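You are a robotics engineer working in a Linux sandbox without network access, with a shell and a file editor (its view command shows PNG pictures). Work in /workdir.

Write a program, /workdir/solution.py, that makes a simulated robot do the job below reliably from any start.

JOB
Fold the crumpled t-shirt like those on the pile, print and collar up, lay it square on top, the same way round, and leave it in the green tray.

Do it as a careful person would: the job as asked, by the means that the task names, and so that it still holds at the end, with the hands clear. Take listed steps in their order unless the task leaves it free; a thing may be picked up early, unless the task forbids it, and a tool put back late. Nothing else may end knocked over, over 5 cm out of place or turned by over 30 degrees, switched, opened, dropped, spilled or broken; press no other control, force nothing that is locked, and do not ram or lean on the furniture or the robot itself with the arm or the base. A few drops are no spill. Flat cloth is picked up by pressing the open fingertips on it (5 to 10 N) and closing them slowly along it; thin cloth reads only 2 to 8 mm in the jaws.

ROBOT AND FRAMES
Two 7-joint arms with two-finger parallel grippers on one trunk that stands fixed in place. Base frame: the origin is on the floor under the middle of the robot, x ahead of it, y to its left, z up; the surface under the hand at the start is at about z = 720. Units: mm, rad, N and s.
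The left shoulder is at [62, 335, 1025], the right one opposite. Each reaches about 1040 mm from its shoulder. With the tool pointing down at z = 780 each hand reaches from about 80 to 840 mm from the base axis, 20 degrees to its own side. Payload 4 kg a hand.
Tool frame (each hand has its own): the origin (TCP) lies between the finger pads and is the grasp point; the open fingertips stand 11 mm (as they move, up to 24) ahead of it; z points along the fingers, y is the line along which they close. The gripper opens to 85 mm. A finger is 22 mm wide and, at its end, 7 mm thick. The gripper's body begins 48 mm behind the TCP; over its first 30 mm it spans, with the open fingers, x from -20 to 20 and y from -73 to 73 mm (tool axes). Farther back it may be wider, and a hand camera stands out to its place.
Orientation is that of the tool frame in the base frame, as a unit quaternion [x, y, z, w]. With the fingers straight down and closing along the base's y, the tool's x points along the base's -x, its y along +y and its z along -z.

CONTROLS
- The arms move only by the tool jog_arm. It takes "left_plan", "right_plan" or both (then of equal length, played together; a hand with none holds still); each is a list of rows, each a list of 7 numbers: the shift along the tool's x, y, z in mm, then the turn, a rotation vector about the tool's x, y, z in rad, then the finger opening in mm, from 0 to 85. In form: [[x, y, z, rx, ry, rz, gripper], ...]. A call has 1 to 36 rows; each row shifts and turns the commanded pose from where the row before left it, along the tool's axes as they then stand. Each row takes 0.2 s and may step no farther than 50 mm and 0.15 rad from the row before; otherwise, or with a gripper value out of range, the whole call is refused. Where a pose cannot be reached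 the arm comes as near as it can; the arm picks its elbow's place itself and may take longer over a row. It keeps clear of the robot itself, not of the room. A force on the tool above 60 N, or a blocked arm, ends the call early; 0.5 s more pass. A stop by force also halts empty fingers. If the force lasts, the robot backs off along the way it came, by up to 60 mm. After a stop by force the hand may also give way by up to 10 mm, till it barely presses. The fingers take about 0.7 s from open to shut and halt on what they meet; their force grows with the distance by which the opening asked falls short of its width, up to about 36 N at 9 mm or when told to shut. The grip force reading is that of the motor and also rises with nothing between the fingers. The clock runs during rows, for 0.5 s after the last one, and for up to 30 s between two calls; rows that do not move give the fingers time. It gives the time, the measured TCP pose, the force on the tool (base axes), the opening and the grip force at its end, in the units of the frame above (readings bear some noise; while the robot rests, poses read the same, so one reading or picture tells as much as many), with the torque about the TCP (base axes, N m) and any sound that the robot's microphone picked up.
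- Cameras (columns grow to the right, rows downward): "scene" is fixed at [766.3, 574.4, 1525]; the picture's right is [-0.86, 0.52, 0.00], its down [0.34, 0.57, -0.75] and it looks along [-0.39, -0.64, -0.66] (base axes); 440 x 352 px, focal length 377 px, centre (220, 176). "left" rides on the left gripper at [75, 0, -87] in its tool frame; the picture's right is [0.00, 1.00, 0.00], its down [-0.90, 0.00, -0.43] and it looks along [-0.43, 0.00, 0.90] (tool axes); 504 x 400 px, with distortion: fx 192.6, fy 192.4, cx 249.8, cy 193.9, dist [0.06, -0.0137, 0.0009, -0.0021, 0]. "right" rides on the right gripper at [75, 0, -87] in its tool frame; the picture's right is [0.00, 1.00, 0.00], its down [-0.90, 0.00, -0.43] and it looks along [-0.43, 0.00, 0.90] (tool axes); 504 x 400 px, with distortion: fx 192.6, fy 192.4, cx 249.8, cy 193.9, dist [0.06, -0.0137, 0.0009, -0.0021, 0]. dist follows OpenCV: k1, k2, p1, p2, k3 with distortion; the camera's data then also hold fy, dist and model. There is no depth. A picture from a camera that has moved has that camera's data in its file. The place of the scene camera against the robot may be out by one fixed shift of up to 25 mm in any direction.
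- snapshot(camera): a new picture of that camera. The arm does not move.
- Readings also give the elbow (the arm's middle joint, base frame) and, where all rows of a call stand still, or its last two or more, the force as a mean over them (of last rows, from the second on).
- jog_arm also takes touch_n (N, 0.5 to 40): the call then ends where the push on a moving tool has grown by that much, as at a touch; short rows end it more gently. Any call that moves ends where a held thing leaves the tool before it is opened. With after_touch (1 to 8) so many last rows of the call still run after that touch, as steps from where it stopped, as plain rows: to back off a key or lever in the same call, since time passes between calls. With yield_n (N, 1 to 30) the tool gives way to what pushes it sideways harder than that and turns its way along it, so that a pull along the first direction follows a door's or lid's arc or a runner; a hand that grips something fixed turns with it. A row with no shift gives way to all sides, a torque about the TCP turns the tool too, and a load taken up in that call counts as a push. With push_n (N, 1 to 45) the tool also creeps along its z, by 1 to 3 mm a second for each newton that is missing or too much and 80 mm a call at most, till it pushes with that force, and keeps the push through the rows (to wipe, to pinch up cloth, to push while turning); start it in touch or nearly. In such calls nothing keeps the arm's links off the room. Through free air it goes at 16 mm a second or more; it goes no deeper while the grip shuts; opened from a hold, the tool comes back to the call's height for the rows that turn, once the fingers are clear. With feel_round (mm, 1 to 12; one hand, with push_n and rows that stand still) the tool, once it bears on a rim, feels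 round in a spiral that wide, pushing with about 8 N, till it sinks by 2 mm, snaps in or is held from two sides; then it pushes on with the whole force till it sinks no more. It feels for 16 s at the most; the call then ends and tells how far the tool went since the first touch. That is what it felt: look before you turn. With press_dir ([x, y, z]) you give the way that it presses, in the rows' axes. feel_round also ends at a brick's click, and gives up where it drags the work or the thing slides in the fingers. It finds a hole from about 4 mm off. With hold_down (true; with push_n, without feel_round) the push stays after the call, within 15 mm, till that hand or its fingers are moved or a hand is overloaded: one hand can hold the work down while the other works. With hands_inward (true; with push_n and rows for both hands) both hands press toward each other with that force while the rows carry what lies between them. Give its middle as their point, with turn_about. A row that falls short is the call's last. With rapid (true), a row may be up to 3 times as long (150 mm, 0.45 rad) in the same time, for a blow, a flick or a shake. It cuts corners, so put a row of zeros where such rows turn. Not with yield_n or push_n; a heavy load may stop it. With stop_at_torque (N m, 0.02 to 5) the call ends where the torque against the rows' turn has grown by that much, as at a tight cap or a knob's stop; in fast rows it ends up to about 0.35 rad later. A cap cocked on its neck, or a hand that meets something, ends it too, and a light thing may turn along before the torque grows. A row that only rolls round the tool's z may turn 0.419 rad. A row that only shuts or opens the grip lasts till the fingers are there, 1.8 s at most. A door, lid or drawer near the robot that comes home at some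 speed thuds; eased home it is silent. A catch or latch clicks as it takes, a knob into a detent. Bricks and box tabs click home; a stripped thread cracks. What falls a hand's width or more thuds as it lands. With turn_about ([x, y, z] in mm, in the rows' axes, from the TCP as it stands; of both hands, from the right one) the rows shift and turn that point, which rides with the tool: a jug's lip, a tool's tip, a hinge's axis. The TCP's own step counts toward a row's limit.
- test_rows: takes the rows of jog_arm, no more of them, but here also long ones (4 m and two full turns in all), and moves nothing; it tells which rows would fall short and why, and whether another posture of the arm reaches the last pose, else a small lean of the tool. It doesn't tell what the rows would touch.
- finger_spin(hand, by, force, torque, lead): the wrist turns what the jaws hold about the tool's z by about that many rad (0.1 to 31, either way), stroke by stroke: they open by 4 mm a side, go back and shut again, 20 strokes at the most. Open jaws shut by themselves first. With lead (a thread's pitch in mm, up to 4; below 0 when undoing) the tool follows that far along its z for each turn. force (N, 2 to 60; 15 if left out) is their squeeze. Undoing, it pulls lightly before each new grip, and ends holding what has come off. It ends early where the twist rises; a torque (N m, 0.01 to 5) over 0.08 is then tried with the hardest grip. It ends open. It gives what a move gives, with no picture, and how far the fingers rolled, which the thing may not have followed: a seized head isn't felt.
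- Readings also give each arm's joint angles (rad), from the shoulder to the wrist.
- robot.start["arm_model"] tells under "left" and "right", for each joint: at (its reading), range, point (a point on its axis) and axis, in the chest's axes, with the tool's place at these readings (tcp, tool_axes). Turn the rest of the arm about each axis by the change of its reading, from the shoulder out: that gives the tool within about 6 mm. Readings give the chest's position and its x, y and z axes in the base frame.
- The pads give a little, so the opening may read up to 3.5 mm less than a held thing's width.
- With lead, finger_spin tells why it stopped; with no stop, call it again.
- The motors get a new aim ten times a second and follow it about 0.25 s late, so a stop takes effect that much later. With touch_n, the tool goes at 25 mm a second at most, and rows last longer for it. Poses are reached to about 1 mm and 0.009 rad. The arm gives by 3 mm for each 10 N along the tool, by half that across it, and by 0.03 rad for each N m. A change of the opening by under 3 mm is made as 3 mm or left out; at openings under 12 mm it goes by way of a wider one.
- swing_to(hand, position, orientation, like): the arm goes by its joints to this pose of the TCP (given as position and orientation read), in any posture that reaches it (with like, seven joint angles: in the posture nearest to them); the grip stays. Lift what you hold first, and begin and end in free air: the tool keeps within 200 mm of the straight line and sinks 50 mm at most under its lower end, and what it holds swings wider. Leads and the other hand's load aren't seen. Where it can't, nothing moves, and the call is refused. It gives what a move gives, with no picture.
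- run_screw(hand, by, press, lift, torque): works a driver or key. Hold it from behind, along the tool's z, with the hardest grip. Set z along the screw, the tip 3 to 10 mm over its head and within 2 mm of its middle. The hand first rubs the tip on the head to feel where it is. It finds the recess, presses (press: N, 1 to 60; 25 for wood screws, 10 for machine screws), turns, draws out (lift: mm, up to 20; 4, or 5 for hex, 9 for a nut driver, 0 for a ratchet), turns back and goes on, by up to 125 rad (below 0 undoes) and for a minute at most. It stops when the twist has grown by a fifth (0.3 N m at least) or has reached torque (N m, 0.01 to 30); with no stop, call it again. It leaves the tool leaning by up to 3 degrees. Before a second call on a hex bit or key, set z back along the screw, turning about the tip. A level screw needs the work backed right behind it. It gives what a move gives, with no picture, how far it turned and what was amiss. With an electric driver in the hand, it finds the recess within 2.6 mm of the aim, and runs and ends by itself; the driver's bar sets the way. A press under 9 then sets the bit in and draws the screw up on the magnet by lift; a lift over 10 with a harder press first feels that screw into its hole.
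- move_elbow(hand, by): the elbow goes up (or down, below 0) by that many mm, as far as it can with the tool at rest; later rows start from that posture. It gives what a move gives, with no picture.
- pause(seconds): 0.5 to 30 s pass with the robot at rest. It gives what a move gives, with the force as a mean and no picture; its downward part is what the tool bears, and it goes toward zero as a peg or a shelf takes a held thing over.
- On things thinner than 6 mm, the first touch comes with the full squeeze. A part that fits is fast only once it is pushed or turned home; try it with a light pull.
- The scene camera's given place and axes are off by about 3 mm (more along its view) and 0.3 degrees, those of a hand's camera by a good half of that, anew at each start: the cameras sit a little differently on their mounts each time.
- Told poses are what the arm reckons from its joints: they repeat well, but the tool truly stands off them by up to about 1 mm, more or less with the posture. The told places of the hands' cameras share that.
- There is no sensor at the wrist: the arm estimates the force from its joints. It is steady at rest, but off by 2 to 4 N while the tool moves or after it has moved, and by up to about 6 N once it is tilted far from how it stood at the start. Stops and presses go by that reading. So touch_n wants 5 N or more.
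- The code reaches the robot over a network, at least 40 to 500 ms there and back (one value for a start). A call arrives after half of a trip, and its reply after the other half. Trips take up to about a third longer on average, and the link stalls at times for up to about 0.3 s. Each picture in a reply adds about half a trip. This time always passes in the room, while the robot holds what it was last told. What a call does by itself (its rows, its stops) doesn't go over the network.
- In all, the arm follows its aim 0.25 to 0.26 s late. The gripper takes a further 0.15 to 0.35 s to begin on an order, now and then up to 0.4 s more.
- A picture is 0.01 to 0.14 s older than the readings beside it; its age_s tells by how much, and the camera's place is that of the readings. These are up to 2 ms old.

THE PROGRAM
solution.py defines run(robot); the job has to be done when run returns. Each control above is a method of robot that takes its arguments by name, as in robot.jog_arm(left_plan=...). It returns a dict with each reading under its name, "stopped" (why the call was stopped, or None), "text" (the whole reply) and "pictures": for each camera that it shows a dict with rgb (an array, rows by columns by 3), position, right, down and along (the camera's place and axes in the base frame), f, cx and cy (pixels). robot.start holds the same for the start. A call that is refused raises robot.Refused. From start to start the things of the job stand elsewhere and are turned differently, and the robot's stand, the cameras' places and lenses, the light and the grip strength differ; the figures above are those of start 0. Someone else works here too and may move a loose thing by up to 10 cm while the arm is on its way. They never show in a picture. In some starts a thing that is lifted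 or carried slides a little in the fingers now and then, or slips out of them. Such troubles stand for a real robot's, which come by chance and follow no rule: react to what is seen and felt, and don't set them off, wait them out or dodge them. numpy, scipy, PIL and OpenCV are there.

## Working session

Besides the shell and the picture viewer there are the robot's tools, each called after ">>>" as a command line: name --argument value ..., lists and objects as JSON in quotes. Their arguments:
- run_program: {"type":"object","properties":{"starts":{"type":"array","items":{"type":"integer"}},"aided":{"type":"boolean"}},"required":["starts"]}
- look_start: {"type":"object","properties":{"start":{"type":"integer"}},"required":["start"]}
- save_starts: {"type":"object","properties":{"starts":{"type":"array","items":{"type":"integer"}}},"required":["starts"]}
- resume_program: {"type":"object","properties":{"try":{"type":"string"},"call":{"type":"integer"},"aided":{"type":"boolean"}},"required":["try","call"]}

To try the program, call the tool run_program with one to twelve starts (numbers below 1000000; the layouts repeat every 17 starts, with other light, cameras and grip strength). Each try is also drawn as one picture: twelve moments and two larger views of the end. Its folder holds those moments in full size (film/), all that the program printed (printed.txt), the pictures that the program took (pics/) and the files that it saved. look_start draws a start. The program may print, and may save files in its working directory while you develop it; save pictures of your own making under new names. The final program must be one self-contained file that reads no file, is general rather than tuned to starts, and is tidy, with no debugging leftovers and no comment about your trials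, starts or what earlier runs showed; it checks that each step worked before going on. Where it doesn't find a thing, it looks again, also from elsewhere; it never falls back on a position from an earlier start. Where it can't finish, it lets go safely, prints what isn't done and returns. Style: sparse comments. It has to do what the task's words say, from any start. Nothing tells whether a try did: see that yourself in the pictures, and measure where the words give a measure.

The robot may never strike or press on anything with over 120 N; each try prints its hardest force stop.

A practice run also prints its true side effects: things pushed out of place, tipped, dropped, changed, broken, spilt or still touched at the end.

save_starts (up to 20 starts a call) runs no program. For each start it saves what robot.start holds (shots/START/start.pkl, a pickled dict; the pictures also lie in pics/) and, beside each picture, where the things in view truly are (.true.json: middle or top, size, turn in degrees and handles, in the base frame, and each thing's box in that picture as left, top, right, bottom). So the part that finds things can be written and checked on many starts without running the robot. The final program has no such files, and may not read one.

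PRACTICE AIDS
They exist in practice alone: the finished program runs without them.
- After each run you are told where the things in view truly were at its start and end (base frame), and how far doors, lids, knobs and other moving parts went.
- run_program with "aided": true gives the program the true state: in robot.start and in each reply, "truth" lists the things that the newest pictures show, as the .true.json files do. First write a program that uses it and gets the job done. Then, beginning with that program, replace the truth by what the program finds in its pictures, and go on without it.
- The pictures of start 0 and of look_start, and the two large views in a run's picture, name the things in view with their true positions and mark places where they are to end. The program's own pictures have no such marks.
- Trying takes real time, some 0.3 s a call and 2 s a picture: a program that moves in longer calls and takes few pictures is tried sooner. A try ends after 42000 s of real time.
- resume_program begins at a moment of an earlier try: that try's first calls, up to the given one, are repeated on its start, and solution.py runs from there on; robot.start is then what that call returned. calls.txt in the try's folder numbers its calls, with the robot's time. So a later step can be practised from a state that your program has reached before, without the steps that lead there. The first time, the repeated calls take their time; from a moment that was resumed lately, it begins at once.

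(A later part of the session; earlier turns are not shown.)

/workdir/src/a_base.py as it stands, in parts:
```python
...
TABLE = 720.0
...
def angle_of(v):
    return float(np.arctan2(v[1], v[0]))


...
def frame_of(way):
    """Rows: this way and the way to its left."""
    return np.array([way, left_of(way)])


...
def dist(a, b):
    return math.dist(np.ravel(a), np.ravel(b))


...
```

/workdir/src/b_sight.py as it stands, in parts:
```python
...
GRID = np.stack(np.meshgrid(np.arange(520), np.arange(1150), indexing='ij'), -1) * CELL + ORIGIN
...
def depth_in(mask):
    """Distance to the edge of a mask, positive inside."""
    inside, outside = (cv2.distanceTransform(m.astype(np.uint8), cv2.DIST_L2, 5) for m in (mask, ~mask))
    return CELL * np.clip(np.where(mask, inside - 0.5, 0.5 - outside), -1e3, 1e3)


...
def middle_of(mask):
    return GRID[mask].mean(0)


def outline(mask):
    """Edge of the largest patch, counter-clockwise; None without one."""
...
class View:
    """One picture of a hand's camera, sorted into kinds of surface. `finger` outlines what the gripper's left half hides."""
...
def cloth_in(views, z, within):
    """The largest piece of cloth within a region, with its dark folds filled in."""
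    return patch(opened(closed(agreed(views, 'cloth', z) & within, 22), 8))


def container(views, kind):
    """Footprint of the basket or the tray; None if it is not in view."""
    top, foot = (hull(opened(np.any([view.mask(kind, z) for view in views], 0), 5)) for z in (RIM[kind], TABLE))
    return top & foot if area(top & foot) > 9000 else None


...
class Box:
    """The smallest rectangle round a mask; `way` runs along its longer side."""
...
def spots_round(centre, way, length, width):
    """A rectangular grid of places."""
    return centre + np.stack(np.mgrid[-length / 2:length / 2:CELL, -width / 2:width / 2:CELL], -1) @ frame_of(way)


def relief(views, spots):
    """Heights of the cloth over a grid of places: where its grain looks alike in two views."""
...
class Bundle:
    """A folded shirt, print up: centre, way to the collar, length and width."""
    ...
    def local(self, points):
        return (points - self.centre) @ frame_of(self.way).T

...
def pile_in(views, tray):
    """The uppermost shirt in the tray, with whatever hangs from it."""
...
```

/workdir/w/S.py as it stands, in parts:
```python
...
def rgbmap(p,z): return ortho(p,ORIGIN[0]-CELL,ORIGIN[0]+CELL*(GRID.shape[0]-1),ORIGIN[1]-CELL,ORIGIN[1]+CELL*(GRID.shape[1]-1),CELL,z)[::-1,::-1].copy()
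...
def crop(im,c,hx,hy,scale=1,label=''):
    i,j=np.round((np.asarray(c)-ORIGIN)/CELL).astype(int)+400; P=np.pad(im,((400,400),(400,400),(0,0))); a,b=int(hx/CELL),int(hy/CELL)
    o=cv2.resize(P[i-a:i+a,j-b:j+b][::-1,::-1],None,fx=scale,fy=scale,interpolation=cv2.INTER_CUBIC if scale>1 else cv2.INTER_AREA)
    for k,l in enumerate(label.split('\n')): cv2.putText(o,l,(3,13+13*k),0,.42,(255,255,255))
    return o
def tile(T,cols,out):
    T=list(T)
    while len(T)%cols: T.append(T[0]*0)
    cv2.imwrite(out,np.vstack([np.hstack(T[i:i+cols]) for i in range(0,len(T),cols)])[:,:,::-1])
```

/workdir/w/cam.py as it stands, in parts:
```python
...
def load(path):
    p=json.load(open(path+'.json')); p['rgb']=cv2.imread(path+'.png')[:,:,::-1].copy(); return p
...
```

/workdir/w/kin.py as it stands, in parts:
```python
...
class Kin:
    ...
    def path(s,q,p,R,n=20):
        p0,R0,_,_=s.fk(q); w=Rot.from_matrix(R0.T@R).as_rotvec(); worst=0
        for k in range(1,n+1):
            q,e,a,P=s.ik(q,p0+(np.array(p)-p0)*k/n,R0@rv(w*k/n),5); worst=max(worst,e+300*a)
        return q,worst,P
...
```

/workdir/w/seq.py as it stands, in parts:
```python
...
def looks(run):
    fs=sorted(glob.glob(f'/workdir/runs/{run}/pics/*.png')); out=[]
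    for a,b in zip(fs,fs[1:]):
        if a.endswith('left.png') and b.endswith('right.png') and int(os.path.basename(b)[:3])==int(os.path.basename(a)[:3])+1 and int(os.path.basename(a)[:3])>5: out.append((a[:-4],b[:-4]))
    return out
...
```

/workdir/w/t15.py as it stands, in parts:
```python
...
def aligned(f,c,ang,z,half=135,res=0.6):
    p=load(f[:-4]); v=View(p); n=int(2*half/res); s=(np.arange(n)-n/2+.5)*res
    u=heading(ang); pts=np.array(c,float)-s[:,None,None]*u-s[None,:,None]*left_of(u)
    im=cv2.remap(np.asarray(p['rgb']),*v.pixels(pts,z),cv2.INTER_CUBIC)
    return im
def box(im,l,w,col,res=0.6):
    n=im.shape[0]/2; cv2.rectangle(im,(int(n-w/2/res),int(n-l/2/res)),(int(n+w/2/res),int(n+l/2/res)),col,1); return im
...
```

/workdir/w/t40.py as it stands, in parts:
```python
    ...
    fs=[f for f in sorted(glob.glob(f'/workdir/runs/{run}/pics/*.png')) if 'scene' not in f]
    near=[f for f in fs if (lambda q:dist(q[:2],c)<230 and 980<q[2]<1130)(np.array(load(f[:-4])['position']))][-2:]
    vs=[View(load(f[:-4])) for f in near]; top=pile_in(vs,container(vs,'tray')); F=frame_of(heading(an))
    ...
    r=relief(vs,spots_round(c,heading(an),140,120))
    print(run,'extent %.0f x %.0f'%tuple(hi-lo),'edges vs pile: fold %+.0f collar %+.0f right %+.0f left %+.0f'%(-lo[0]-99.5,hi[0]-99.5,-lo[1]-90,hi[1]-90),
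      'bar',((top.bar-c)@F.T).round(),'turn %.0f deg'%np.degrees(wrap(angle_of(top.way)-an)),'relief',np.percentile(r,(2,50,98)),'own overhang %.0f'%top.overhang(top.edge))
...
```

```bash
cd /workdir; ls runs/015_start153 runs/015_start153/film; ls w; grep -h "t40.py" ~/.bash_history 2>/dev/null | tail -3; ls /tmp/bash_jobs.*/ | wc -l; grep -l "edges vs pile" /tmp/bash_jobs.*/*/stdout 2>/dev/null | xargs ls -t | head -3 | xargs grep -h "^015"
```

```text
runs/015_start153:
calls.txt
film
film.png
pics
printed.txt
solution.py

runs/015_start153/film:
00_0s.png
01_21s.png
02_38s.png
03_58s.png
04_75s.png
05_97s.png
06_123s.png
07_146s.png
08_176s.png
09_206s.png
10_249s.png
11_280s.png
S.py
a.png
b.png
c.png
cam.py
e40.py
e41.py
e42.py
e43.py
e44.py
e45.py
ed.py
el.py
folds.npy
kin.py
lay.py
lib0.py
m.py
m0.png
m1.png
m2.png
m3.png
mall.sh
mock.py
mock0.py
mont.py
o.py
o1.png
o2.png
o3.png
p1.py
p2.py
p3.py
seq.py
sum.sh
sv.py
t1.py
t10.py
t11.py
t12.py
t13.py
t14.py
t15.py
t16.py
t17.py
t18.py
t19.py
t2.py
t20.py
t21.py
t22.py
t23.py
t24.py
t25.py
t26.py
t27.py
t28.py
t29.py
t3.py
t30.py
t31.py
t32.py
t33.py
t34.py
t35.py
t36.py
t37.py
t38.py
t39.py
t4.py
t40.py
t41.py
t42.py
t5.py
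t6.py
t7.py
t8.py
t9.py
x_survey.py
1grep: w: Is a directory
grep: runs: Is a directory
grep: old: Is a directory
```

```bash
cd /workdir; cat w/t15.py | head -40; cat w/t21.py; cat w/sum.sh; cat runs/014_start147/log.txt | grep -E "truth|truepile" | tail -4 | cut -c1-600
```

```text
# zoomed pile before / after views, aligned with the pile (collar up)
import sys; sys.path.insert(0,'/workdir/w')
from seq import *
def aligned(f,c,ang,z,half=135,res=0.6):
    p=load(f[:-4]); v=View(p); n=int(2*half/res); s=(np.arange(n)-n/2+.5)*res
    u=heading(ang); pts=np.array(c,float)-s[:,None,None]*u-s[None,:,None]*left_of(u)
    im=cv2.remap(np.asarray(p['rgb']),*v.pixels(pts,z),cv2.INTER_CUBIC)
    return im
def box(im,l,w,col,res=0.6):
    n=im.shape[0]/2; cv2.rectangle(im,(int(n-w/2/res),int(n-l/2/res)),(int(n+w/2/res),int(n+l/2/res)),col,1); return im
if __name__=='__main__':
  T=[]
  for run in sys.argv[2:]:
    L=open(f'/workdir/runs/{run}/log.txt').read().split('\n')
    k=[i for i,l in enumerate(L) if l.startswith('STACKED')][0]
    P=[l.split() for l in L[:k] if l.startswith('pile')][-1]
    fs=sorted(glob.glob(f'/workdir/runs/{run}/pics/*.png'))
    sc=[i for i,f in enumerate(fs) if f.endswith('scene.png')][-2]
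    c=np.array(P[1:3],float); a=float(P[3])
    for f,z in ((fs[sc-5],764),(fs[sc+1],788),(fs[sc+2],788)):
        im=box(aligned(f,c,a,z),186,172,(255,0,0)); cv2.putText(im,run+' '+os.path.basename(f),(3,14),0,.45,(255,255,255)); T.append(im)
  tile(T,3,sys.argv[1])
# true corners of the laid shirt in the pile's frame, for every lay
import sys,re,glob,numpy as np
def nums(s): return np.array([float(x) for x in s.split()])
def parse(l):
    d={k:nums(v) for k,v in re.findall(r'(\w+)=([-\d\. ]+)',l)}
    return d
for run in sys.argv[1:]:
    L=open(run+'/log.txt').read().split('\n'); tp=None; tr=None; B=None
    for i,l in enumerate(L):
        if l.startswith('  truepile'):
            v=[float(x) for x in re.findall(r'-?[\d\.]+',l)]; tp=(np.array(v[:2]),np.radians(v[3]+90))
        if l.startswith('  truth'): tr=parse(l)
        if l.startswith('pile '): P=nums(l[5:])
        if l.startswith('BUNDLE'):
            B=nums(l[7:]); u=np.array([np.cos(B[2]),np.sin(B[2])]); F=np.array([u,[-u[1],u[0]]])
            c=(tr['corners'].reshape(4,3)[:,:2]-B[:2])@F.T; bc=c[np.argsort(np.arctan2(c[:,1],c[:,0]))]
        if l.startswith('TOP'):
            u=np.array([np.cos(tp[1]),np.sin(tp[1])]); F=np.array([u,[-u[1],u[0]]])
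            if u@[np.cos(P[2]),np.sin(P[2])]<0: F=-F
            c=tr['corners'].reshape(4,3); q=(c[:,:2]-tp[0])@F.T; o=np.argsort(np.arctan2(q[:,1],q[:,0]))
            oc=(tr['own_corners'].reshape(4,3)[:,:2]-tp[0])@F.T
            f=lambda a:' '.join('(%4.0f,%4.0f)'%tuple(x) for x in a)
            print(run[-7:],'table',f(bc),'| pile',f(q[o]),'z',*('%.0f'%z for z in c[o,2]),'| neck',f([(tr['neck'][:2]-tp[0])@F.T]),'top',tr['top_z'][0],'|',l[16:], '| mypile',f([(P[:2]-tp[0])@F.T]))
for d in "$@"; do echo "=== $d"; grep -E '^(MOVE|SHIRT|BUNDLE|TOP|HEAP|TROUBLE|HALTED|SWING|FOLDED|taken)' $d/log.txt | awk '/^SHIRT/{printf "[%s fl%s wr%s a%d %s] ",$2,$7,$9,$11/1000,($13=="None"?"-":"+");next} /^MOVE/{printf "%s ",$2;next} /^(HALTED|SWING)/{printf "%s ",$1;next} /^taken/{printf "\n t %s %s L %s %s ",$2,$3,$5,$6; next} /^FOLDED/{$1=""; printf "%s",$0; next} {print ""; printf "%s ",$0}' ; echo; done
  truth centre=400 -227 777 corners=328 -112 764 299 -272 788 457 -324 771 509 -159 766 top_z=801 own_corners=369 -118 774 457 -146 774 382 -183 783 378 -238 770 lies_open=0.28 neck=430 -139 772
  truth centre=400 -228 776 corners=328 -112 763 297 -282 780 457 -332 781 509 -159 765 top_z=797 own_corners=370 -117 774 457 -146 774 383 -183 783 377 -238 770 lies_open=0.29 neck=430 -139 772
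  truth centre=497 -177 776 corners=528 -44 762 386 -143 779 463 -291 770 623 -205 765 top_z=797 own_corners=554 -77 774 596 -159 774 517 -133 782 474 -168 770 lies_open=0.30 neck=581 -135 772
  truepile [495.0, -173.0, 754.0] -61
```

```bash
cd /workdir; cat > w/t43.py <<'E'
# final top shirt in its own frame
import sys; sys.path.insert(0,'/workdir/w')
from seq import *
from t15 import aligned, box
T=[]
for run in sys.argv[2:]:
    run=os.path.basename(run)
    fs=[f for f in sorted(glob.glob(f'/workdir/runs/{run}/pics/*.png')) if 'scene' not in f]
    for k in range(len(fs)-2,0,-1):
        vs=[View(load(f[:-4])) for f in fs[k:k+2]]
        P=[np.array(v.camera['position']) for v in vs]
        if not(80<dist(P[0],P[1])<120): continue
        tr=container(vs,'tray')
        if tr is None or dist(middle_of(tr),(P[0]+P[1])[:2]/2)>200: continue
        try: top=pile_in(vs,tr)
        except Trouble: continue
        break
    F=frame_of(top.way); e=(outline(cloth_in(vs,779,depth_in(tr)>-30))-top.centre)@F.T; lo,hi=e.min(0),e.max(0)
    c=top.centre+(lo+hi)/2@F
    r=relief(vs,spots_round(c,top.way,140,120))
    print(run,'extent %.0f x %.0f'%tuple(hi-lo),'bar',((top.bar-c)@F.T).round(),'relief',np.percentile(r,(2,50,98)))
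    f=fs[k]
    im=box(aligned(f,c,angle_of(top.way),784,125,0.55),199,180,(255,0,0),0.55); cv2.putText(im,run+' '+os.path.basename(f),(3,14),0,.45,(255,255,255)); T.append(im)
tile(T,4,sys.argv[1])
E
python3 w/t43.py w/o1.png runs/015_*
```

```text
015_start153 extent 206 x 193 bar [11.  5.] relief [786. 792. 798.]
015_start154 extent 200 x 180 bar [9. 4.] relief [780. 792. 800.]
015_start155 extent 196 x 177 bar [0. 3.] relief [776. 786. 796.]
015_start156 extent 197 x 187 bar [ 2. -1.] relief [776. 792. 800.]
015_start157 extent 199 x 188 bar [ 9. -1.] relief [784. 792. 802.]
015_start158 extent 195 x 204 bar [12.  5.] relief [776. 782. 794.]
015_start159 extent 199 x 188 bar [9. 0.] relief [788. 800. 804.]
015_start160 extent 189 x 177 bar [15.  4.] relief [760. 766. 772.]
015_start161 extent 192 x 190 bar [  8. -12.] relief [780. 792. 800.]
015_start163 extent 197 x 188 bar [12. -3.] relief [780. 790. 794.]
015_start165 extent 195 x 178 bar [12. -0.] relief [778. 786. 796.]
015_start166 extent 201 x 201 bar [16. -9.] relief [780. 786. 798.]
```

View /workdir/w/o1.png

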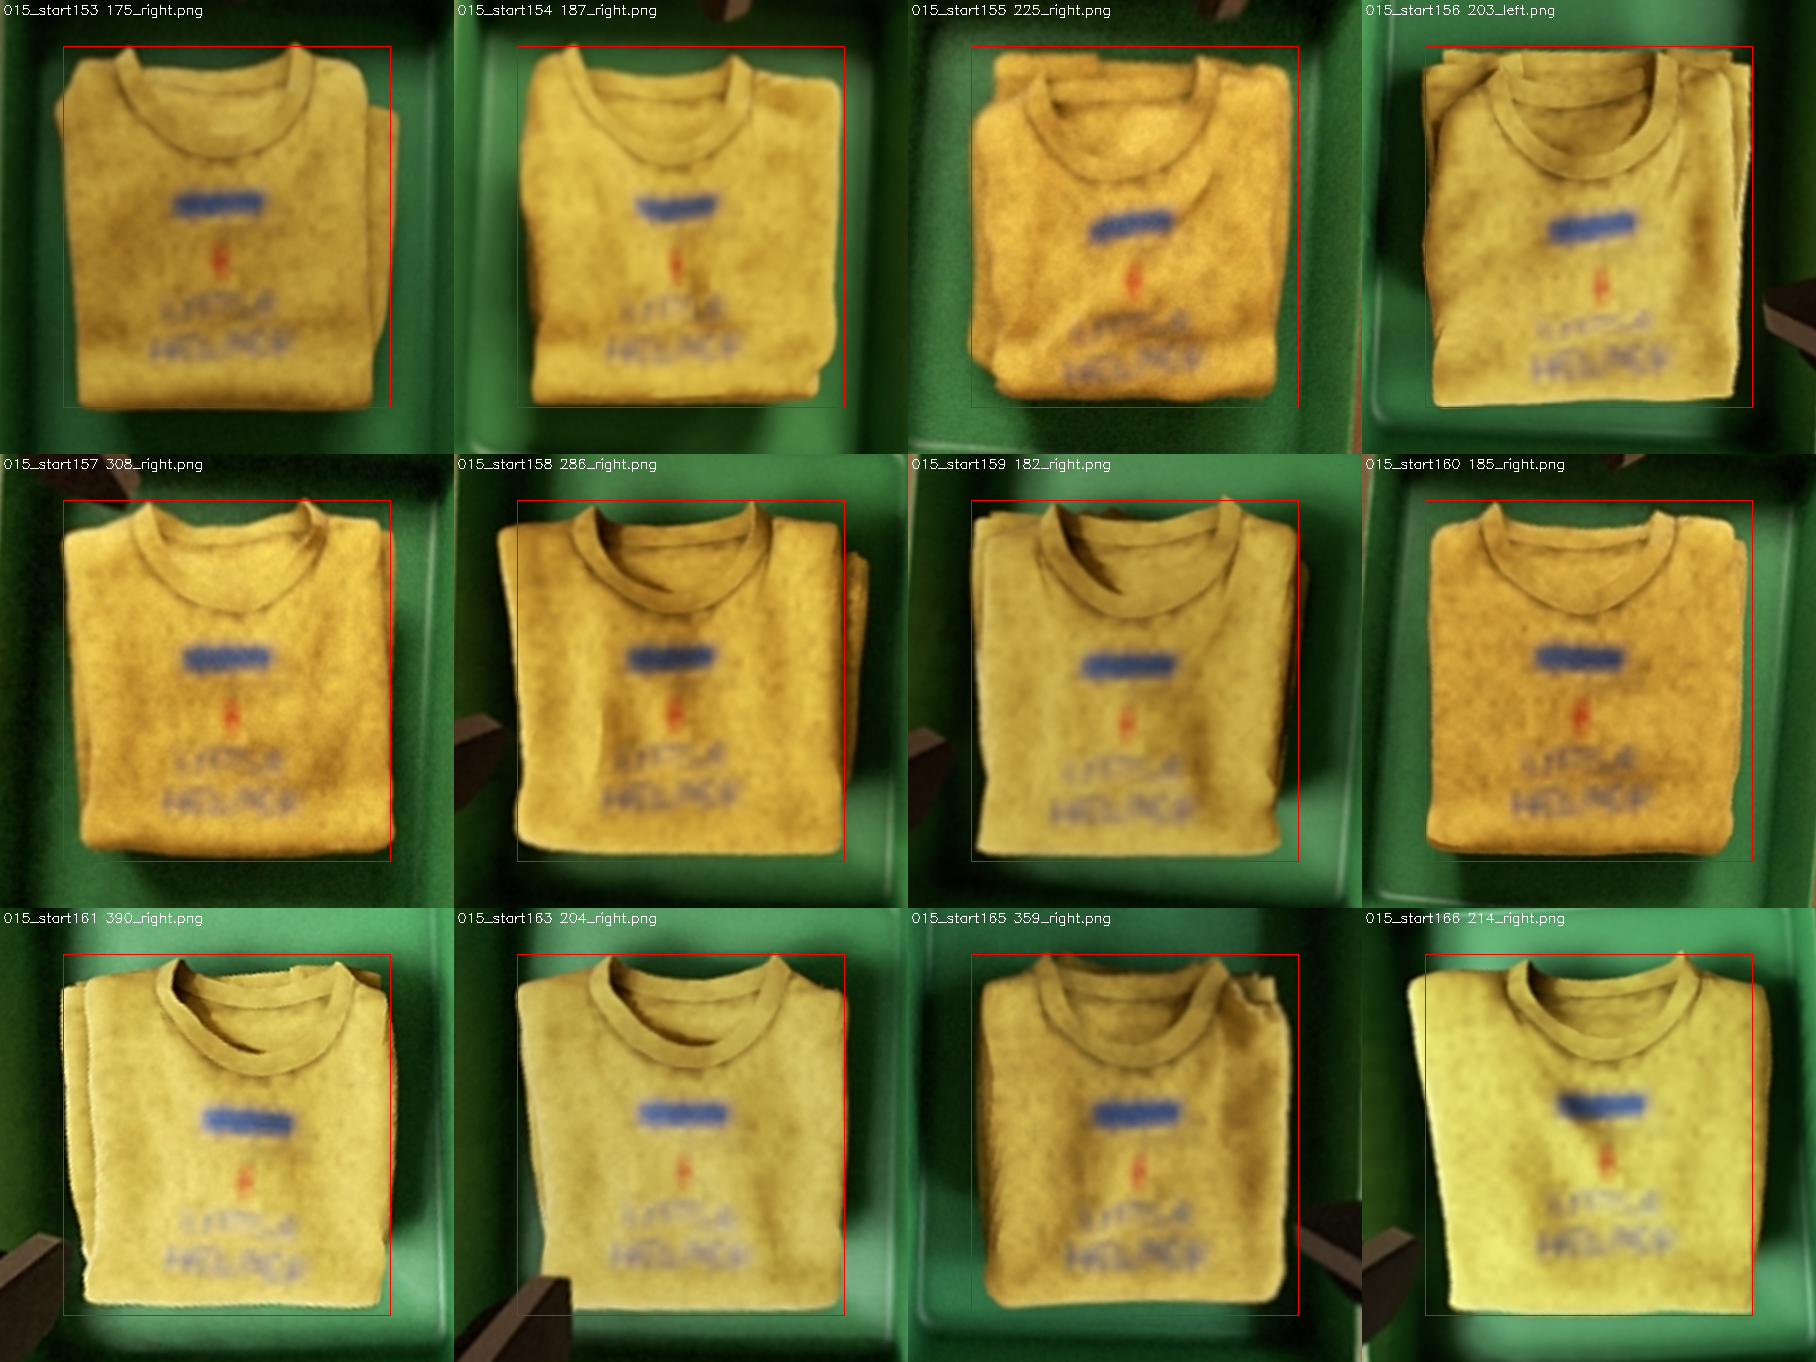

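```bash
cd /workdir; cat > w/t44.py <<'E'
# strip before the fold-over and bundle on the table (last attempt), in their own frames
import sys; sys.path.insert(0,'/workdir/w')
from seq import *
from t15 import aligned, box
T=[]
for run in sys.argv[2:]:
    run=os.path.basename(run)
    L=[(a,b) for a,b in looks(run) if load(a)['position'][2]>1150]
    a,b=L[-2]
    vs=[View(load(a)),View(load(b))]
    tr=container(vs,'tray'); bare=np.ones(GRID.shape[:2],bool) if tr is None else depth_in(tr)<-10
    bare&=(GRID[...,0]<800)&(np.abs(GRID[...,1])<330)
    m=cloth_in(vs,TABLE+12,bare)
    try: B=Bundle(vs,m,TABLE+20)
    except Trouble: print(run,'none'); continue
    e=B.local(B.edge)
    prof=[(e[np.abs(e[:,0]-l)<8,1].max().round(),e[np.abs(e[:,0]-l)<8,1].min().round()) for l in (-70,-35,0,35,65)]
    print(run,'size',B.size.round(),'bar',B.local(B.bar).round(),' '.join('%d/%d'%p for p in prof))
    for f in (a,b):
        im=box(aligned(f+'.png',B.centre,angle_of(B.way),738,125,0.8),199,180,(255,0,0),0.8); cv2.putText(im,run+' '+os.path.basename(f),(3,14),0,.45,(255,255,255)); T.append(im)
tile(T,6,sys.argv[1])
E
python3 w/t44.py w/o1.png runs/015_*
```

```text
015_start153 none
015_start154 size [186. 169.] bar [12. -7.] 85/-86 85/-83 85/-84 83/-84 80/-85
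015_start155 size [177. 171.] bar [-0. -8.] 84/-85 84/-84 86/-86 86/-86 86/-87
015_start156 size [188. 173.] bar [ 3. -9.] 86/-84 86/-84 85/-86 86/-87 89/-87
015_start157 size [179. 174.] bar [14.  7.] 83/-90 84/-84 86/-85 88/-87 87/-87
015_start158 size [189. 184.] bar [18.  4.] 93/-96 93/-91 92/-89 92/-88 91/-84
015_start159 none
015_start160 size [184. 171.] bar [10.  1.] 87/-88 86/-85 86/-85 86/-85 85/-86
015_start161 size [169. 179.] bar [4. 6.] 87/-84 89/-87 89/-91 91/-88 91/-90
015_start163 size [190. 173.] bar [18.  1.] 87/-87 86/-87 86/-87 87/-85 86/-85
015_start165 size [182. 174.] bar [15. -4.] 85/-87 87/-87 87/-87 85/-85 85/-85
015_start166 size [178. 170.] bar [33. -3.] 87/-86 85/-85 85/-85 85/-83 82/-83
```

View /workdir/w/o1.png

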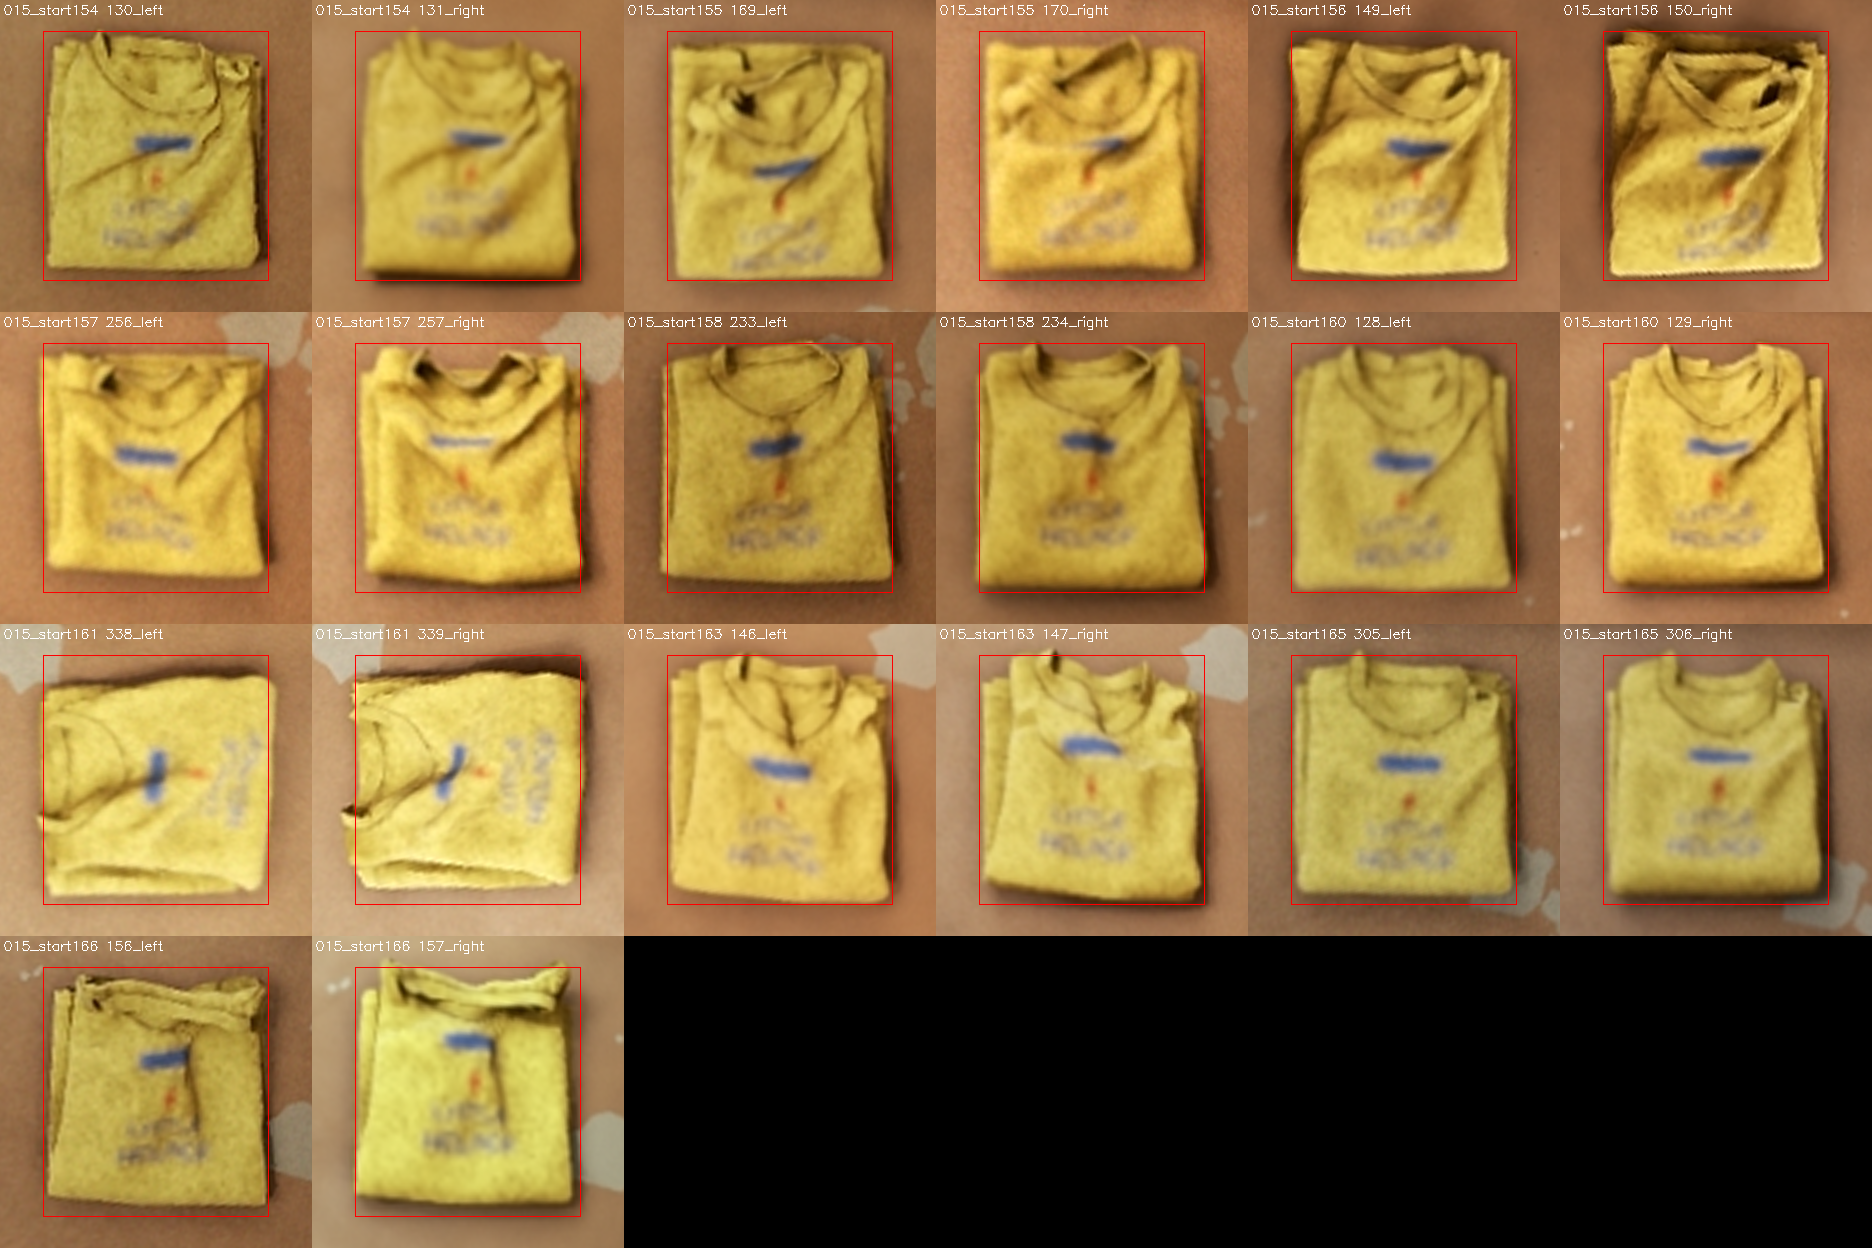

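```bash
cd /workdir; cat > w/t45.py <<'E'
# strips before the fold-over (last attempt)
import sys; sys.path.insert(0,'/workdir/w')
from seq import *
from t15 import aligned, box
T=[]
for run in sys.argv[2:]:
    run=os.path.basename(run)
    L=[(a,b) for a,b in looks(run) if load(a)['position'][2]>1150]
    for k in (-3,-4,-5):
        a,b=L[k]
        vs=[View(load(a)),View(load(b))]
        tr=container(vs,'tray'); bare=np.ones(GRID.shape[:2],bool) if tr is None else depth_in(tr)<-10
        bare&=(GRID[...,0]<900)&(np.abs(GRID[...,1])<500)
        m=cloth_in(vs,TABLE+4,bare); B=Box(m)
        if B.size[0]>330 and B.size[1]<215: break
    way=B.way
    e=(outline(m)-B.centre)@frame_of(way).T
    prof=[(e[np.abs(e[:,0]-l)<8,1].max()-e[np.abs(e[:,0]-l)<8,1].min()).round() for l in np.linspace(-160,160,9)]
    print(run,B.size.round(),prof)
    f=a if way[1]<0 else b
    im=aligned(f+'.png',B.centre,angle_of(way),730,215,0.7); n=im.shape[0]//2; im=im[:,n-150:n+150].copy(); cv2.putText(im,run+' '+os.path.basename(f),(3,14),0,.45,(255,255,255)); T.append(im)
tile(T,6,sys.argv[1])
E
python3 w/t45.py w/o1.png runs/015_* | sed 's/np.float64//g'
```

```text
015_start153 [420. 310.] [(81.0), (293.0), (293.0), (294.0), (299.0), (301.0), (307.0), (305.0), (72.0)]
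015_start154 [398. 175.] [(155.0), (159.0), (159.0), (165.0), (168.0), (169.0), (172.0), (173.0), (171.0)]
015_start155 [396. 175.] [(163.0), (166.0), (164.0), (164.0), (166.0), (169.0), (172.0), (172.0), (172.0)]
015_start156 [395. 180.] [(178.0), (173.0), (173.0), (169.0), (163.0), (159.0), (159.0), (158.0), (154.0)]
015_start157 [388. 177.] [(164.0), (162.0), (161.0), (161.0), (166.0), (169.0), (171.0), (172.0), (174.0)]
015_start158 [398. 189.] [(173.0), (176.0), (179.0), (181.0), (182.0), (184.0), (184.0), (183.0), (181.0)]
015_start159 [420. 199.] [(73.0), (68.0), (96.0), (125.0), (158.0), (194.0), (186.0), (172.0), (173.0)]
015_start160 [392. 174.] [(158.0), (159.0), (158.0), (162.0), (166.0), (168.0), (170.0), (169.0), (168.0)]
015_start161 [388. 166.] [(153.0), (155.0), (155.0), (153.0), (158.0), (161.0), (163.0), (163.0), (162.0)]
015_start163 [396. 175.] [(157.0), (163.0), (163.0), (161.0), (165.0), (167.0), (170.0), (170.0), (172.0)]
015_start165 [394. 172.] [(160.0), (162.0), (162.0), (164.0), (168.0), (168.0), (170.0), (168.0), (168.0)]
015_start166 [390. 172.] [(158.0), (162.0), (160.0), (162.0), (162.0), (164.0), (166.0), (168.0), (166.0)]
```

View /workdir/w/o1.png

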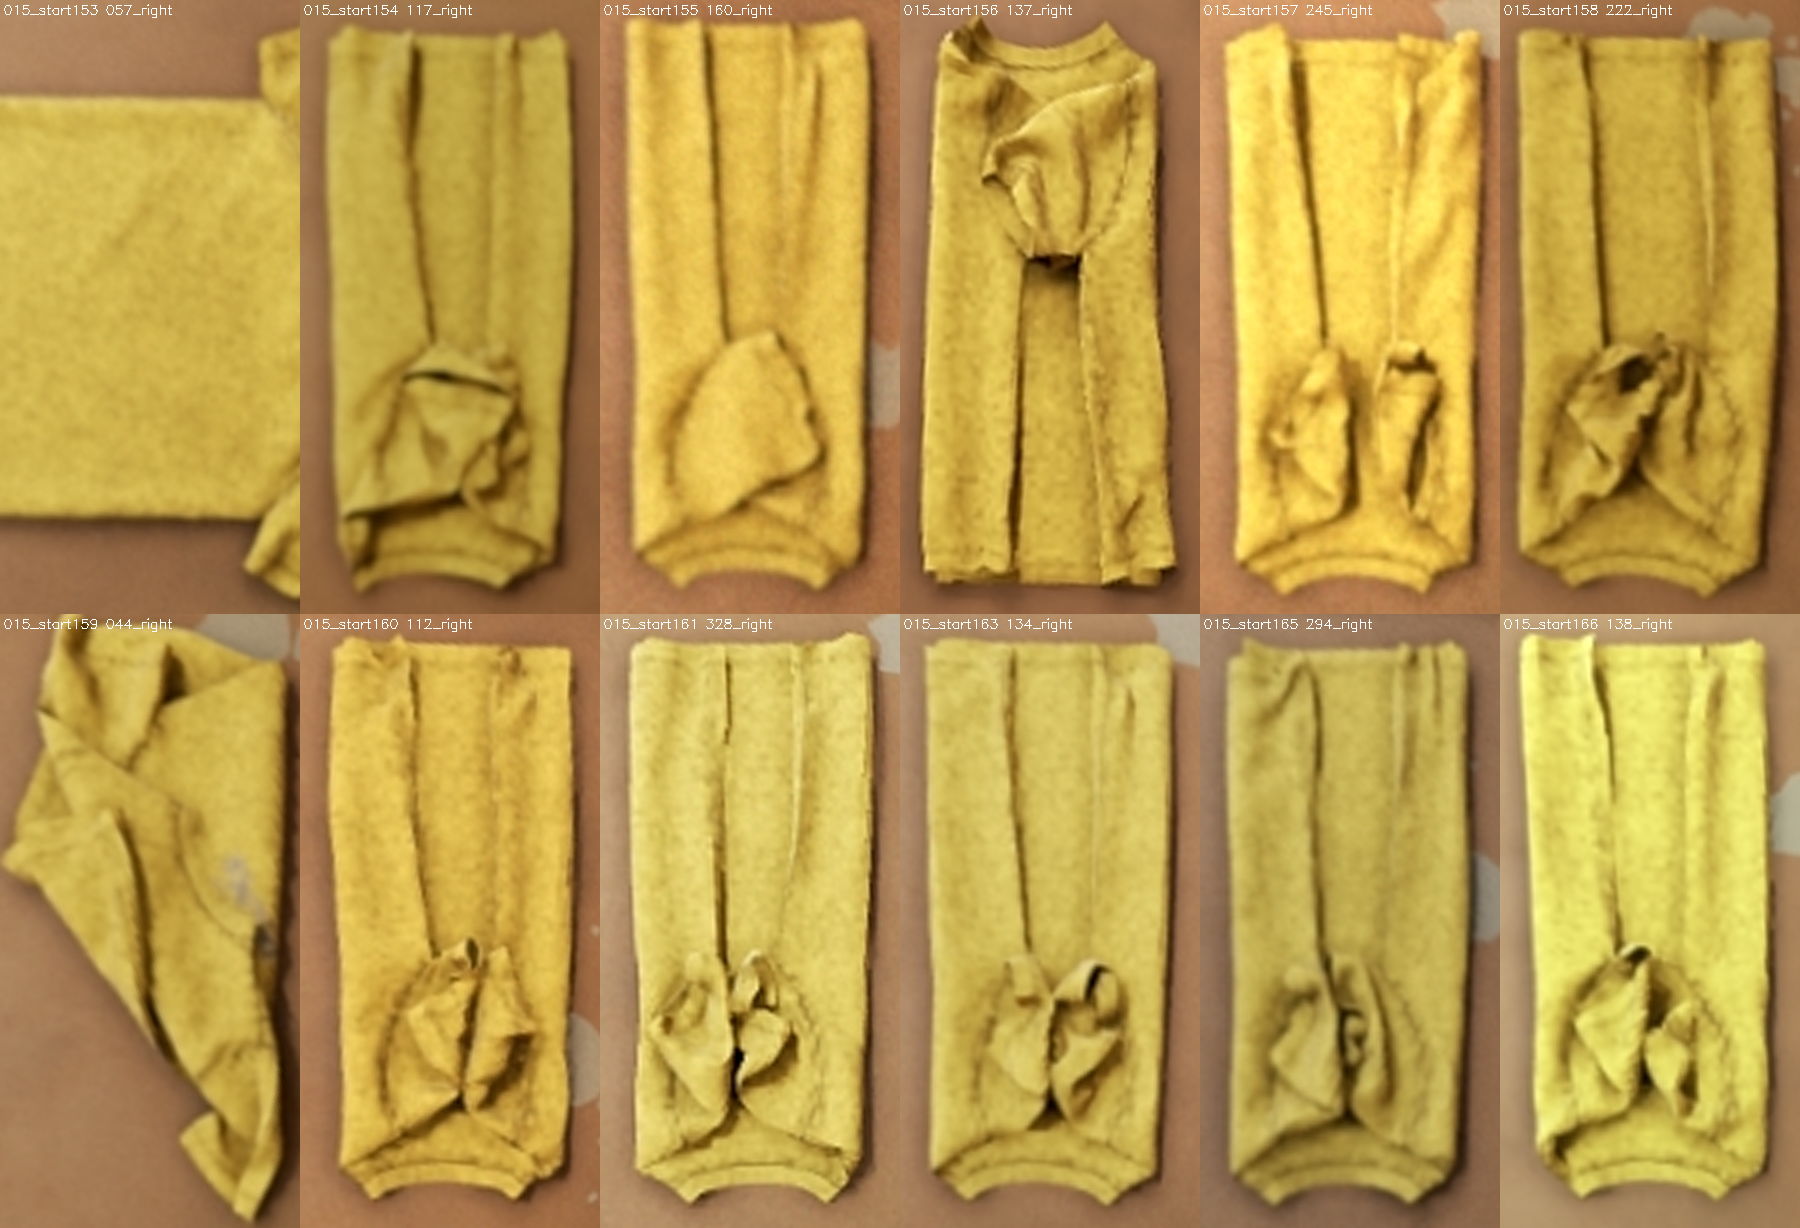

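```bash
cd /workdir; cat > w/t46.py <<'E'
# every close pair of tray views: what pile_in makes of it
import sys; sys.path.insert(0,'/workdir/w')
from seq import *
from multiprocessing import Pool
def one(run):
    run=os.path.basename(run); out=[run]; pile=None
    fs=[f for f in sorted(glob.glob(f'/workdir/runs/{run}/pics/*.png')) if 'scene' not in f]
    P=[np.array(load(f[:-4])['position']) for f in fs]; k=3
    while k<len(fs)-1:
        k+=1
        if not(80<dist(P[k-1],P[k])<120) or fs[k-1][-8:]!=fs[k][-8:]: continue
        vs=[View(load(f[:-4])) for f in fs[k-1:k+1]]
        tr=container(vs,'tray')
        if tr is None or dist(middle_of(tr),(P[k-1]+P[k])[:2]/2)>200: continue
        try: top=pile_in(vs,tr)
        except Trouble as t: out.append('   '+str(t)); continue
        s='   %s z%d size %s'%(os.path.basename(fs[k])[:3],top.z,top.size.round())
        if pile is not None and top.z>pile.z+12:
            if dist(pile.centre,top.centre)<30 and n==0:
                low, high = np.percentile(relief(vs, spots_round(pile.centre, pile.way, *pile.size - 48)), (2, 98))
                e=pile.local(top.edge); e2=pile.local(outline(cloth_in(vs,pile.z+14,depth_in(tr)>-30)))
                f=lambda e:' '.join('%3.0f'%x for x in (*(-e.min(0)-pile.size/2),*(e.max(0)-pile.size/2)))+' ext %s'%(np.ptp(e,axis=0)-pile.size).round()
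                s+=' relief %d..%d top: %s | low: %s bar %s'%(low,high,f(e),f(e2),(pile.local(top.bar) - pile.local(pile.bar)).round())
            n+=1
        else: pile=top; n=0
        out.append(s); k+=1
    return '\n'.join(out)
with Pool(6) as p: print('\n'.join(p.map(one,sys.argv[1:])))
E
nproc; python3 w/t46.py runs/015_*
```

```text
2
015_start153
   008 z766 size [187. 168.]
   126 z766 size [187. 169.]
   130 z770 size [184. 166.]
   142 z766 size [184. 171.]
   146 z766 size [184. 171.]
   161 z794 size [187. 181.] relief 788..800 top:   2   3   9  12 ext [11. 15.] | low:   4   6  15  16 ext [19. 22.] bar [ 8. 10.]
   166 z794 size [189. 182.]
   177 z794 size [193. 180.]
015_start154
   008 z762 size [189. 168.]
   018 z764 size [187. 167.]
   032 z764 size [188. 169.]
   136 z768 size [185. 166.]
   140 z764 size [188. 169.]
   153 z764 size [186. 168.]
   157 z764 size [186. 168.]
   174 z796 size [185. 168.] relief 780..800 top:   1  -0   4   3 ext [5. 3.] | low:   4   4   8   7 ext [12. 12.] bar [1. 5.]
   178 z794 size [186. 170.]
   189 z794 size [187. 170.]
015_start155
   008 z760 size [190. 170.]
   174 z766 size [187. 167.]
   179 z750 size [197. 176.]
   192 z764 size [184. 173.]
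   196 z764 size [184. 172.]
   212 z798 size [179. 169.]
   216 z798 size [178. 169.]
   227 z790 size [190. 167.]
015_start156
   008 z764 size [184. 171.]
   030 z764 size [185. 171.]
   044 z764 size [184. 171.]
   154 z766 size [182. 169.]
   158 z764 size [184. 169.]
   171 z764 size [184. 170.]
   175 z766 size [184. 168.]
   190 z798 size [182. 172.] relief 778..802 top:   0   4   0   0 ext [0. 4.] | low:   4  10   6   6 ext [10. 16.] bar [-6. -4.]
   194 z798 size [181. 172.]
   205 z796 size [184. 175.]
015_start157
   008 z764 size [186. 170.]
   121 z766 size [185. 169.]
   125 z766 size [184. 170.]
   137 z764 size [185. 172.]
   141 z764 size [185. 172.]
   151 z764 size [184. 171.]
   162 z766 size [185. 169.]
   261 z768 size [183. 169.]
   265 z766 size [185. 170.]
   277 z766 size [183. 170.]
   281 z766 size [182. 170.]
   295 z798 size [179. 174.] relief 784..802 top:  -5   6   8   1 ext [2. 7.] | low:   1   9  14   7 ext [15. 16.] bar [ 6. -1.]
   300 z798 size [178. 174.]
   310 z796 size [184. 175.]
015_start158
   008 z748 size [193. 176.]
   133 z748 size [193. 178.]
   238 z742 size [197. 181.]
   243 z748 size [192. 178.]
   254 z760 size [184. 171.]
   259 z760 size [185. 171.]
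   273 z786 size [187. 197.] relief 776..794 top:   3  15   5  16 ext [ 8. 31.] | low:   5  17   9  19 ext [14. 36.] bar [5. 5.]
   277 z784 size [188. 198.]
   288 z786 size [188. 197.]
015_start159
   008 z766 size [187. 172.]
   130 z768 size [186. 171.]
   134 z768 size [186. 171.]
   147 z768 size [183. 168.]
   151 z768 size [183. 169.]
   169 z802 size [176. 170.] relief 784..804 top:   5  -4   2  10 ext [6. 6.] | low:   9  -0   8  16 ext [16. 16.] bar [-4.  4.]
   173 z802 size [177. 170.]
   185 z802 size [181. 168.]
015_start160
   008 z762 size [186. 167.]
   133 z740 size [200. 179.]
   137 z742 size [198. 178.]
   149 z756 size [186. 173.]
   153 z756 size [186. 172.]
   170 z792 size [180. 172.]
   174 z790 size [182. 174.]
   187 z768 size [199. 184.]
015_start161
   008 z764 size [186. 167.]
   031 z764 size [186. 168.]
   044 z764 size [186. 169.]
   153 z764 size [185. 169.]
   157 z764 size [185. 169.]
   168 z764 size [183. 167.]
   173 z764 size [183. 166.]
   190 z798 size [173. 171.] relief 774..802 top:  -5   3  -0   6 ext [-5.  9.] | low:  -1   9   6   9 ext [ 5. 18.] bar [2. 3.]
   196 z798 size [173. 171.]
   207 z800 size [173. 170.]
   225 z800 size [172. 169.]
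   344 z762 size [186. 170.]
   348 z762 size [187. 170.]
   358 z764 size [184. 166.]
   362 z764 size [183. 166.]
   376 z796 size [178. 177.] relief 780..798 top:  -1   9   3   5 ext [ 1. 14.] | low:   4  13   8  11 ext [12. 24.] bar [  2. -11.]
   381 z796 size [179. 177.]
   392 z794 size [181. 179.]
015_start163
   008 z760 size [187. 169.]
   030 z762 size [186. 167.]
   044 z762 size [186. 169.]
   152 z762 size [186. 169.]
   156 z754 size [191. 173.]
   169 z762 size [183. 167.]
   173 z762 size [183. 168.]
   190 z792 size [183. 177.] relief 782..794 top:  -3   7   8   6 ext [ 5. 13.] | low:   2   9  13  10 ext [14. 19.] bar [ 9. -3.]
   194 z792 size [183. 178.]
   206 z792 size [184. 178.]
015_start165
   008 z762 size [183. 171.]
   132 z762 size [184. 171.]
   137 z752 size [189. 177.]
   149 z762 size [183. 166.]
   154 z760 size [185. 166.]
   171 z792 size [197. 175.] relief 780..794 top:   7  13  15  -1 ext [22. 12.] | low:  10  19  20   5 ext [30. 24.] bar [ 16. -22.]
   177 z790 size [199. 177.]
   190 z790 size [195. 185.]
   208 z788 size [198. 187.]
   310 z760 size [185. 173.]
   315 z752 size [189. 177.]
   325 z760 size [185. 167.]
   329 z760 size [185. 167.]
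   344 z790 size [182. 166.] relief 780..792 top:   2   4   0  -3 ext [3. 1.] | low:   6   6   6   1 ext [11.  7.] bar [ 1. -5.]
   349 z788 size [184. 167.]
   361 z788 size [185. 173.]
015_start166
   008 z760 size [185. 170.]
   162 z762 size [185. 169.]
   166 z762 size [185. 169.]
   179 z760 size [185. 170.]
   183 z760 size [184. 169.]
   200 z788 size [192. 191.] relief 780..798 top:   4  19  12   5 ext [16. 24.] | low:   7  23  16   8 ext [23. 32.] bar [ 15. -13.]
   204 z786 size [191. 194.]
   216 z788 size [189. 193.]
```

```bash
cd /workdir; cat > w/t47.py <<'E'
# stereo diagnosis: run:a,b
import sys; sys.path.insert(0,'/workdir/w')
from seq import *
import json
def F(run,i): return glob.glob(f'/workdir/runs/{run}/pics/{int(i):03d}_*.png')[0][:-4]
T=[]
for a in sys.argv[2:]:
    run,r=a.split(':'); fs=[F(run,i) for i in r.split(',')]; ps=[load(f) for f in fs]; vs=[View(p) for p in ps]
    tr=container(vs,'tray'); c=middle_of(cloth_in(vs,780,depth_in(tr)>-30))
    h=relief(vs,spots_round(c,(1,0),100,100))
    print(a,[np.round(p['position']).tolist() for p in ps],[np.round(p['along'],2).tolist() for p in ps],[json.load(open(f+'.json')).get('age_s') for f in fs],'pile at',c.round(),np.percentile(h,(5,30,50,70,95)))
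    for p in ps: T.append(np.asarray(p['rgb']).copy())
    m=[rgbmap(p,764) for p in ps]; g=[x.astype(float).mean(2) for x in m]
    im=np.dstack([g[0],g[1],g[1]]).clip(0,255).astype('u1')
    T.append(cv2.resize(crop(im,c,200,200,1,a),(504,400)))
    T.append(cv2.resize(cv2.applyColorMap(np.clip((h-740)*6,0,255).astype('u1'),cv2.COLORMAP_JET)[:,:,::-1],(504,400),interpolation=0))
tile(T,4,sys.argv[1])
E
python3 w/t47.py w/o1.png 015_start158:6,8 015_start160:131,133 015_start155:177,179 015_start155:172,174
```

```text
015_start158:6,8 [[692.0, -539.0, 1062.0], [715.0, -438.0, 1065.0]] [[-0.24, 0.06, -0.97], [-0.24, 0.05, -0.97]] [0.096, 0.073] pile at [ 699. -485.] [744. 746. 748. 748. 752.]
015_start160:131,133 [[771.0, -394.0, 1067.0], [772.0, -292.0, 1067.0]] [[-0.24, 0.01, -0.97], [-0.24, 0.0, -0.97]] [0.113, 0.108] pile at [ 758. -346.] [740. 740. 740. 740. 742.]
015_start155:177,179 [[673.0, -766.0, 1067.0], [720.0, -686.0, 1064.0]] [[-0.21, 0.12, -0.97], [-0.21, 0.12, -0.97]] [0.016, 0.039] pile at [ 680. -718.] [746. 748. 750. 750. 754.]
015_start155:172,174 [[672.0, -765.0, 1068.0], [724.0, -680.0, 1066.0]] [[-0.21, 0.12, -0.97], [-0.21, 0.12, -0.97]] [0.015, 0.023] pile at [ 679. -719.] [762. 762. 764. 766. 768.]
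```

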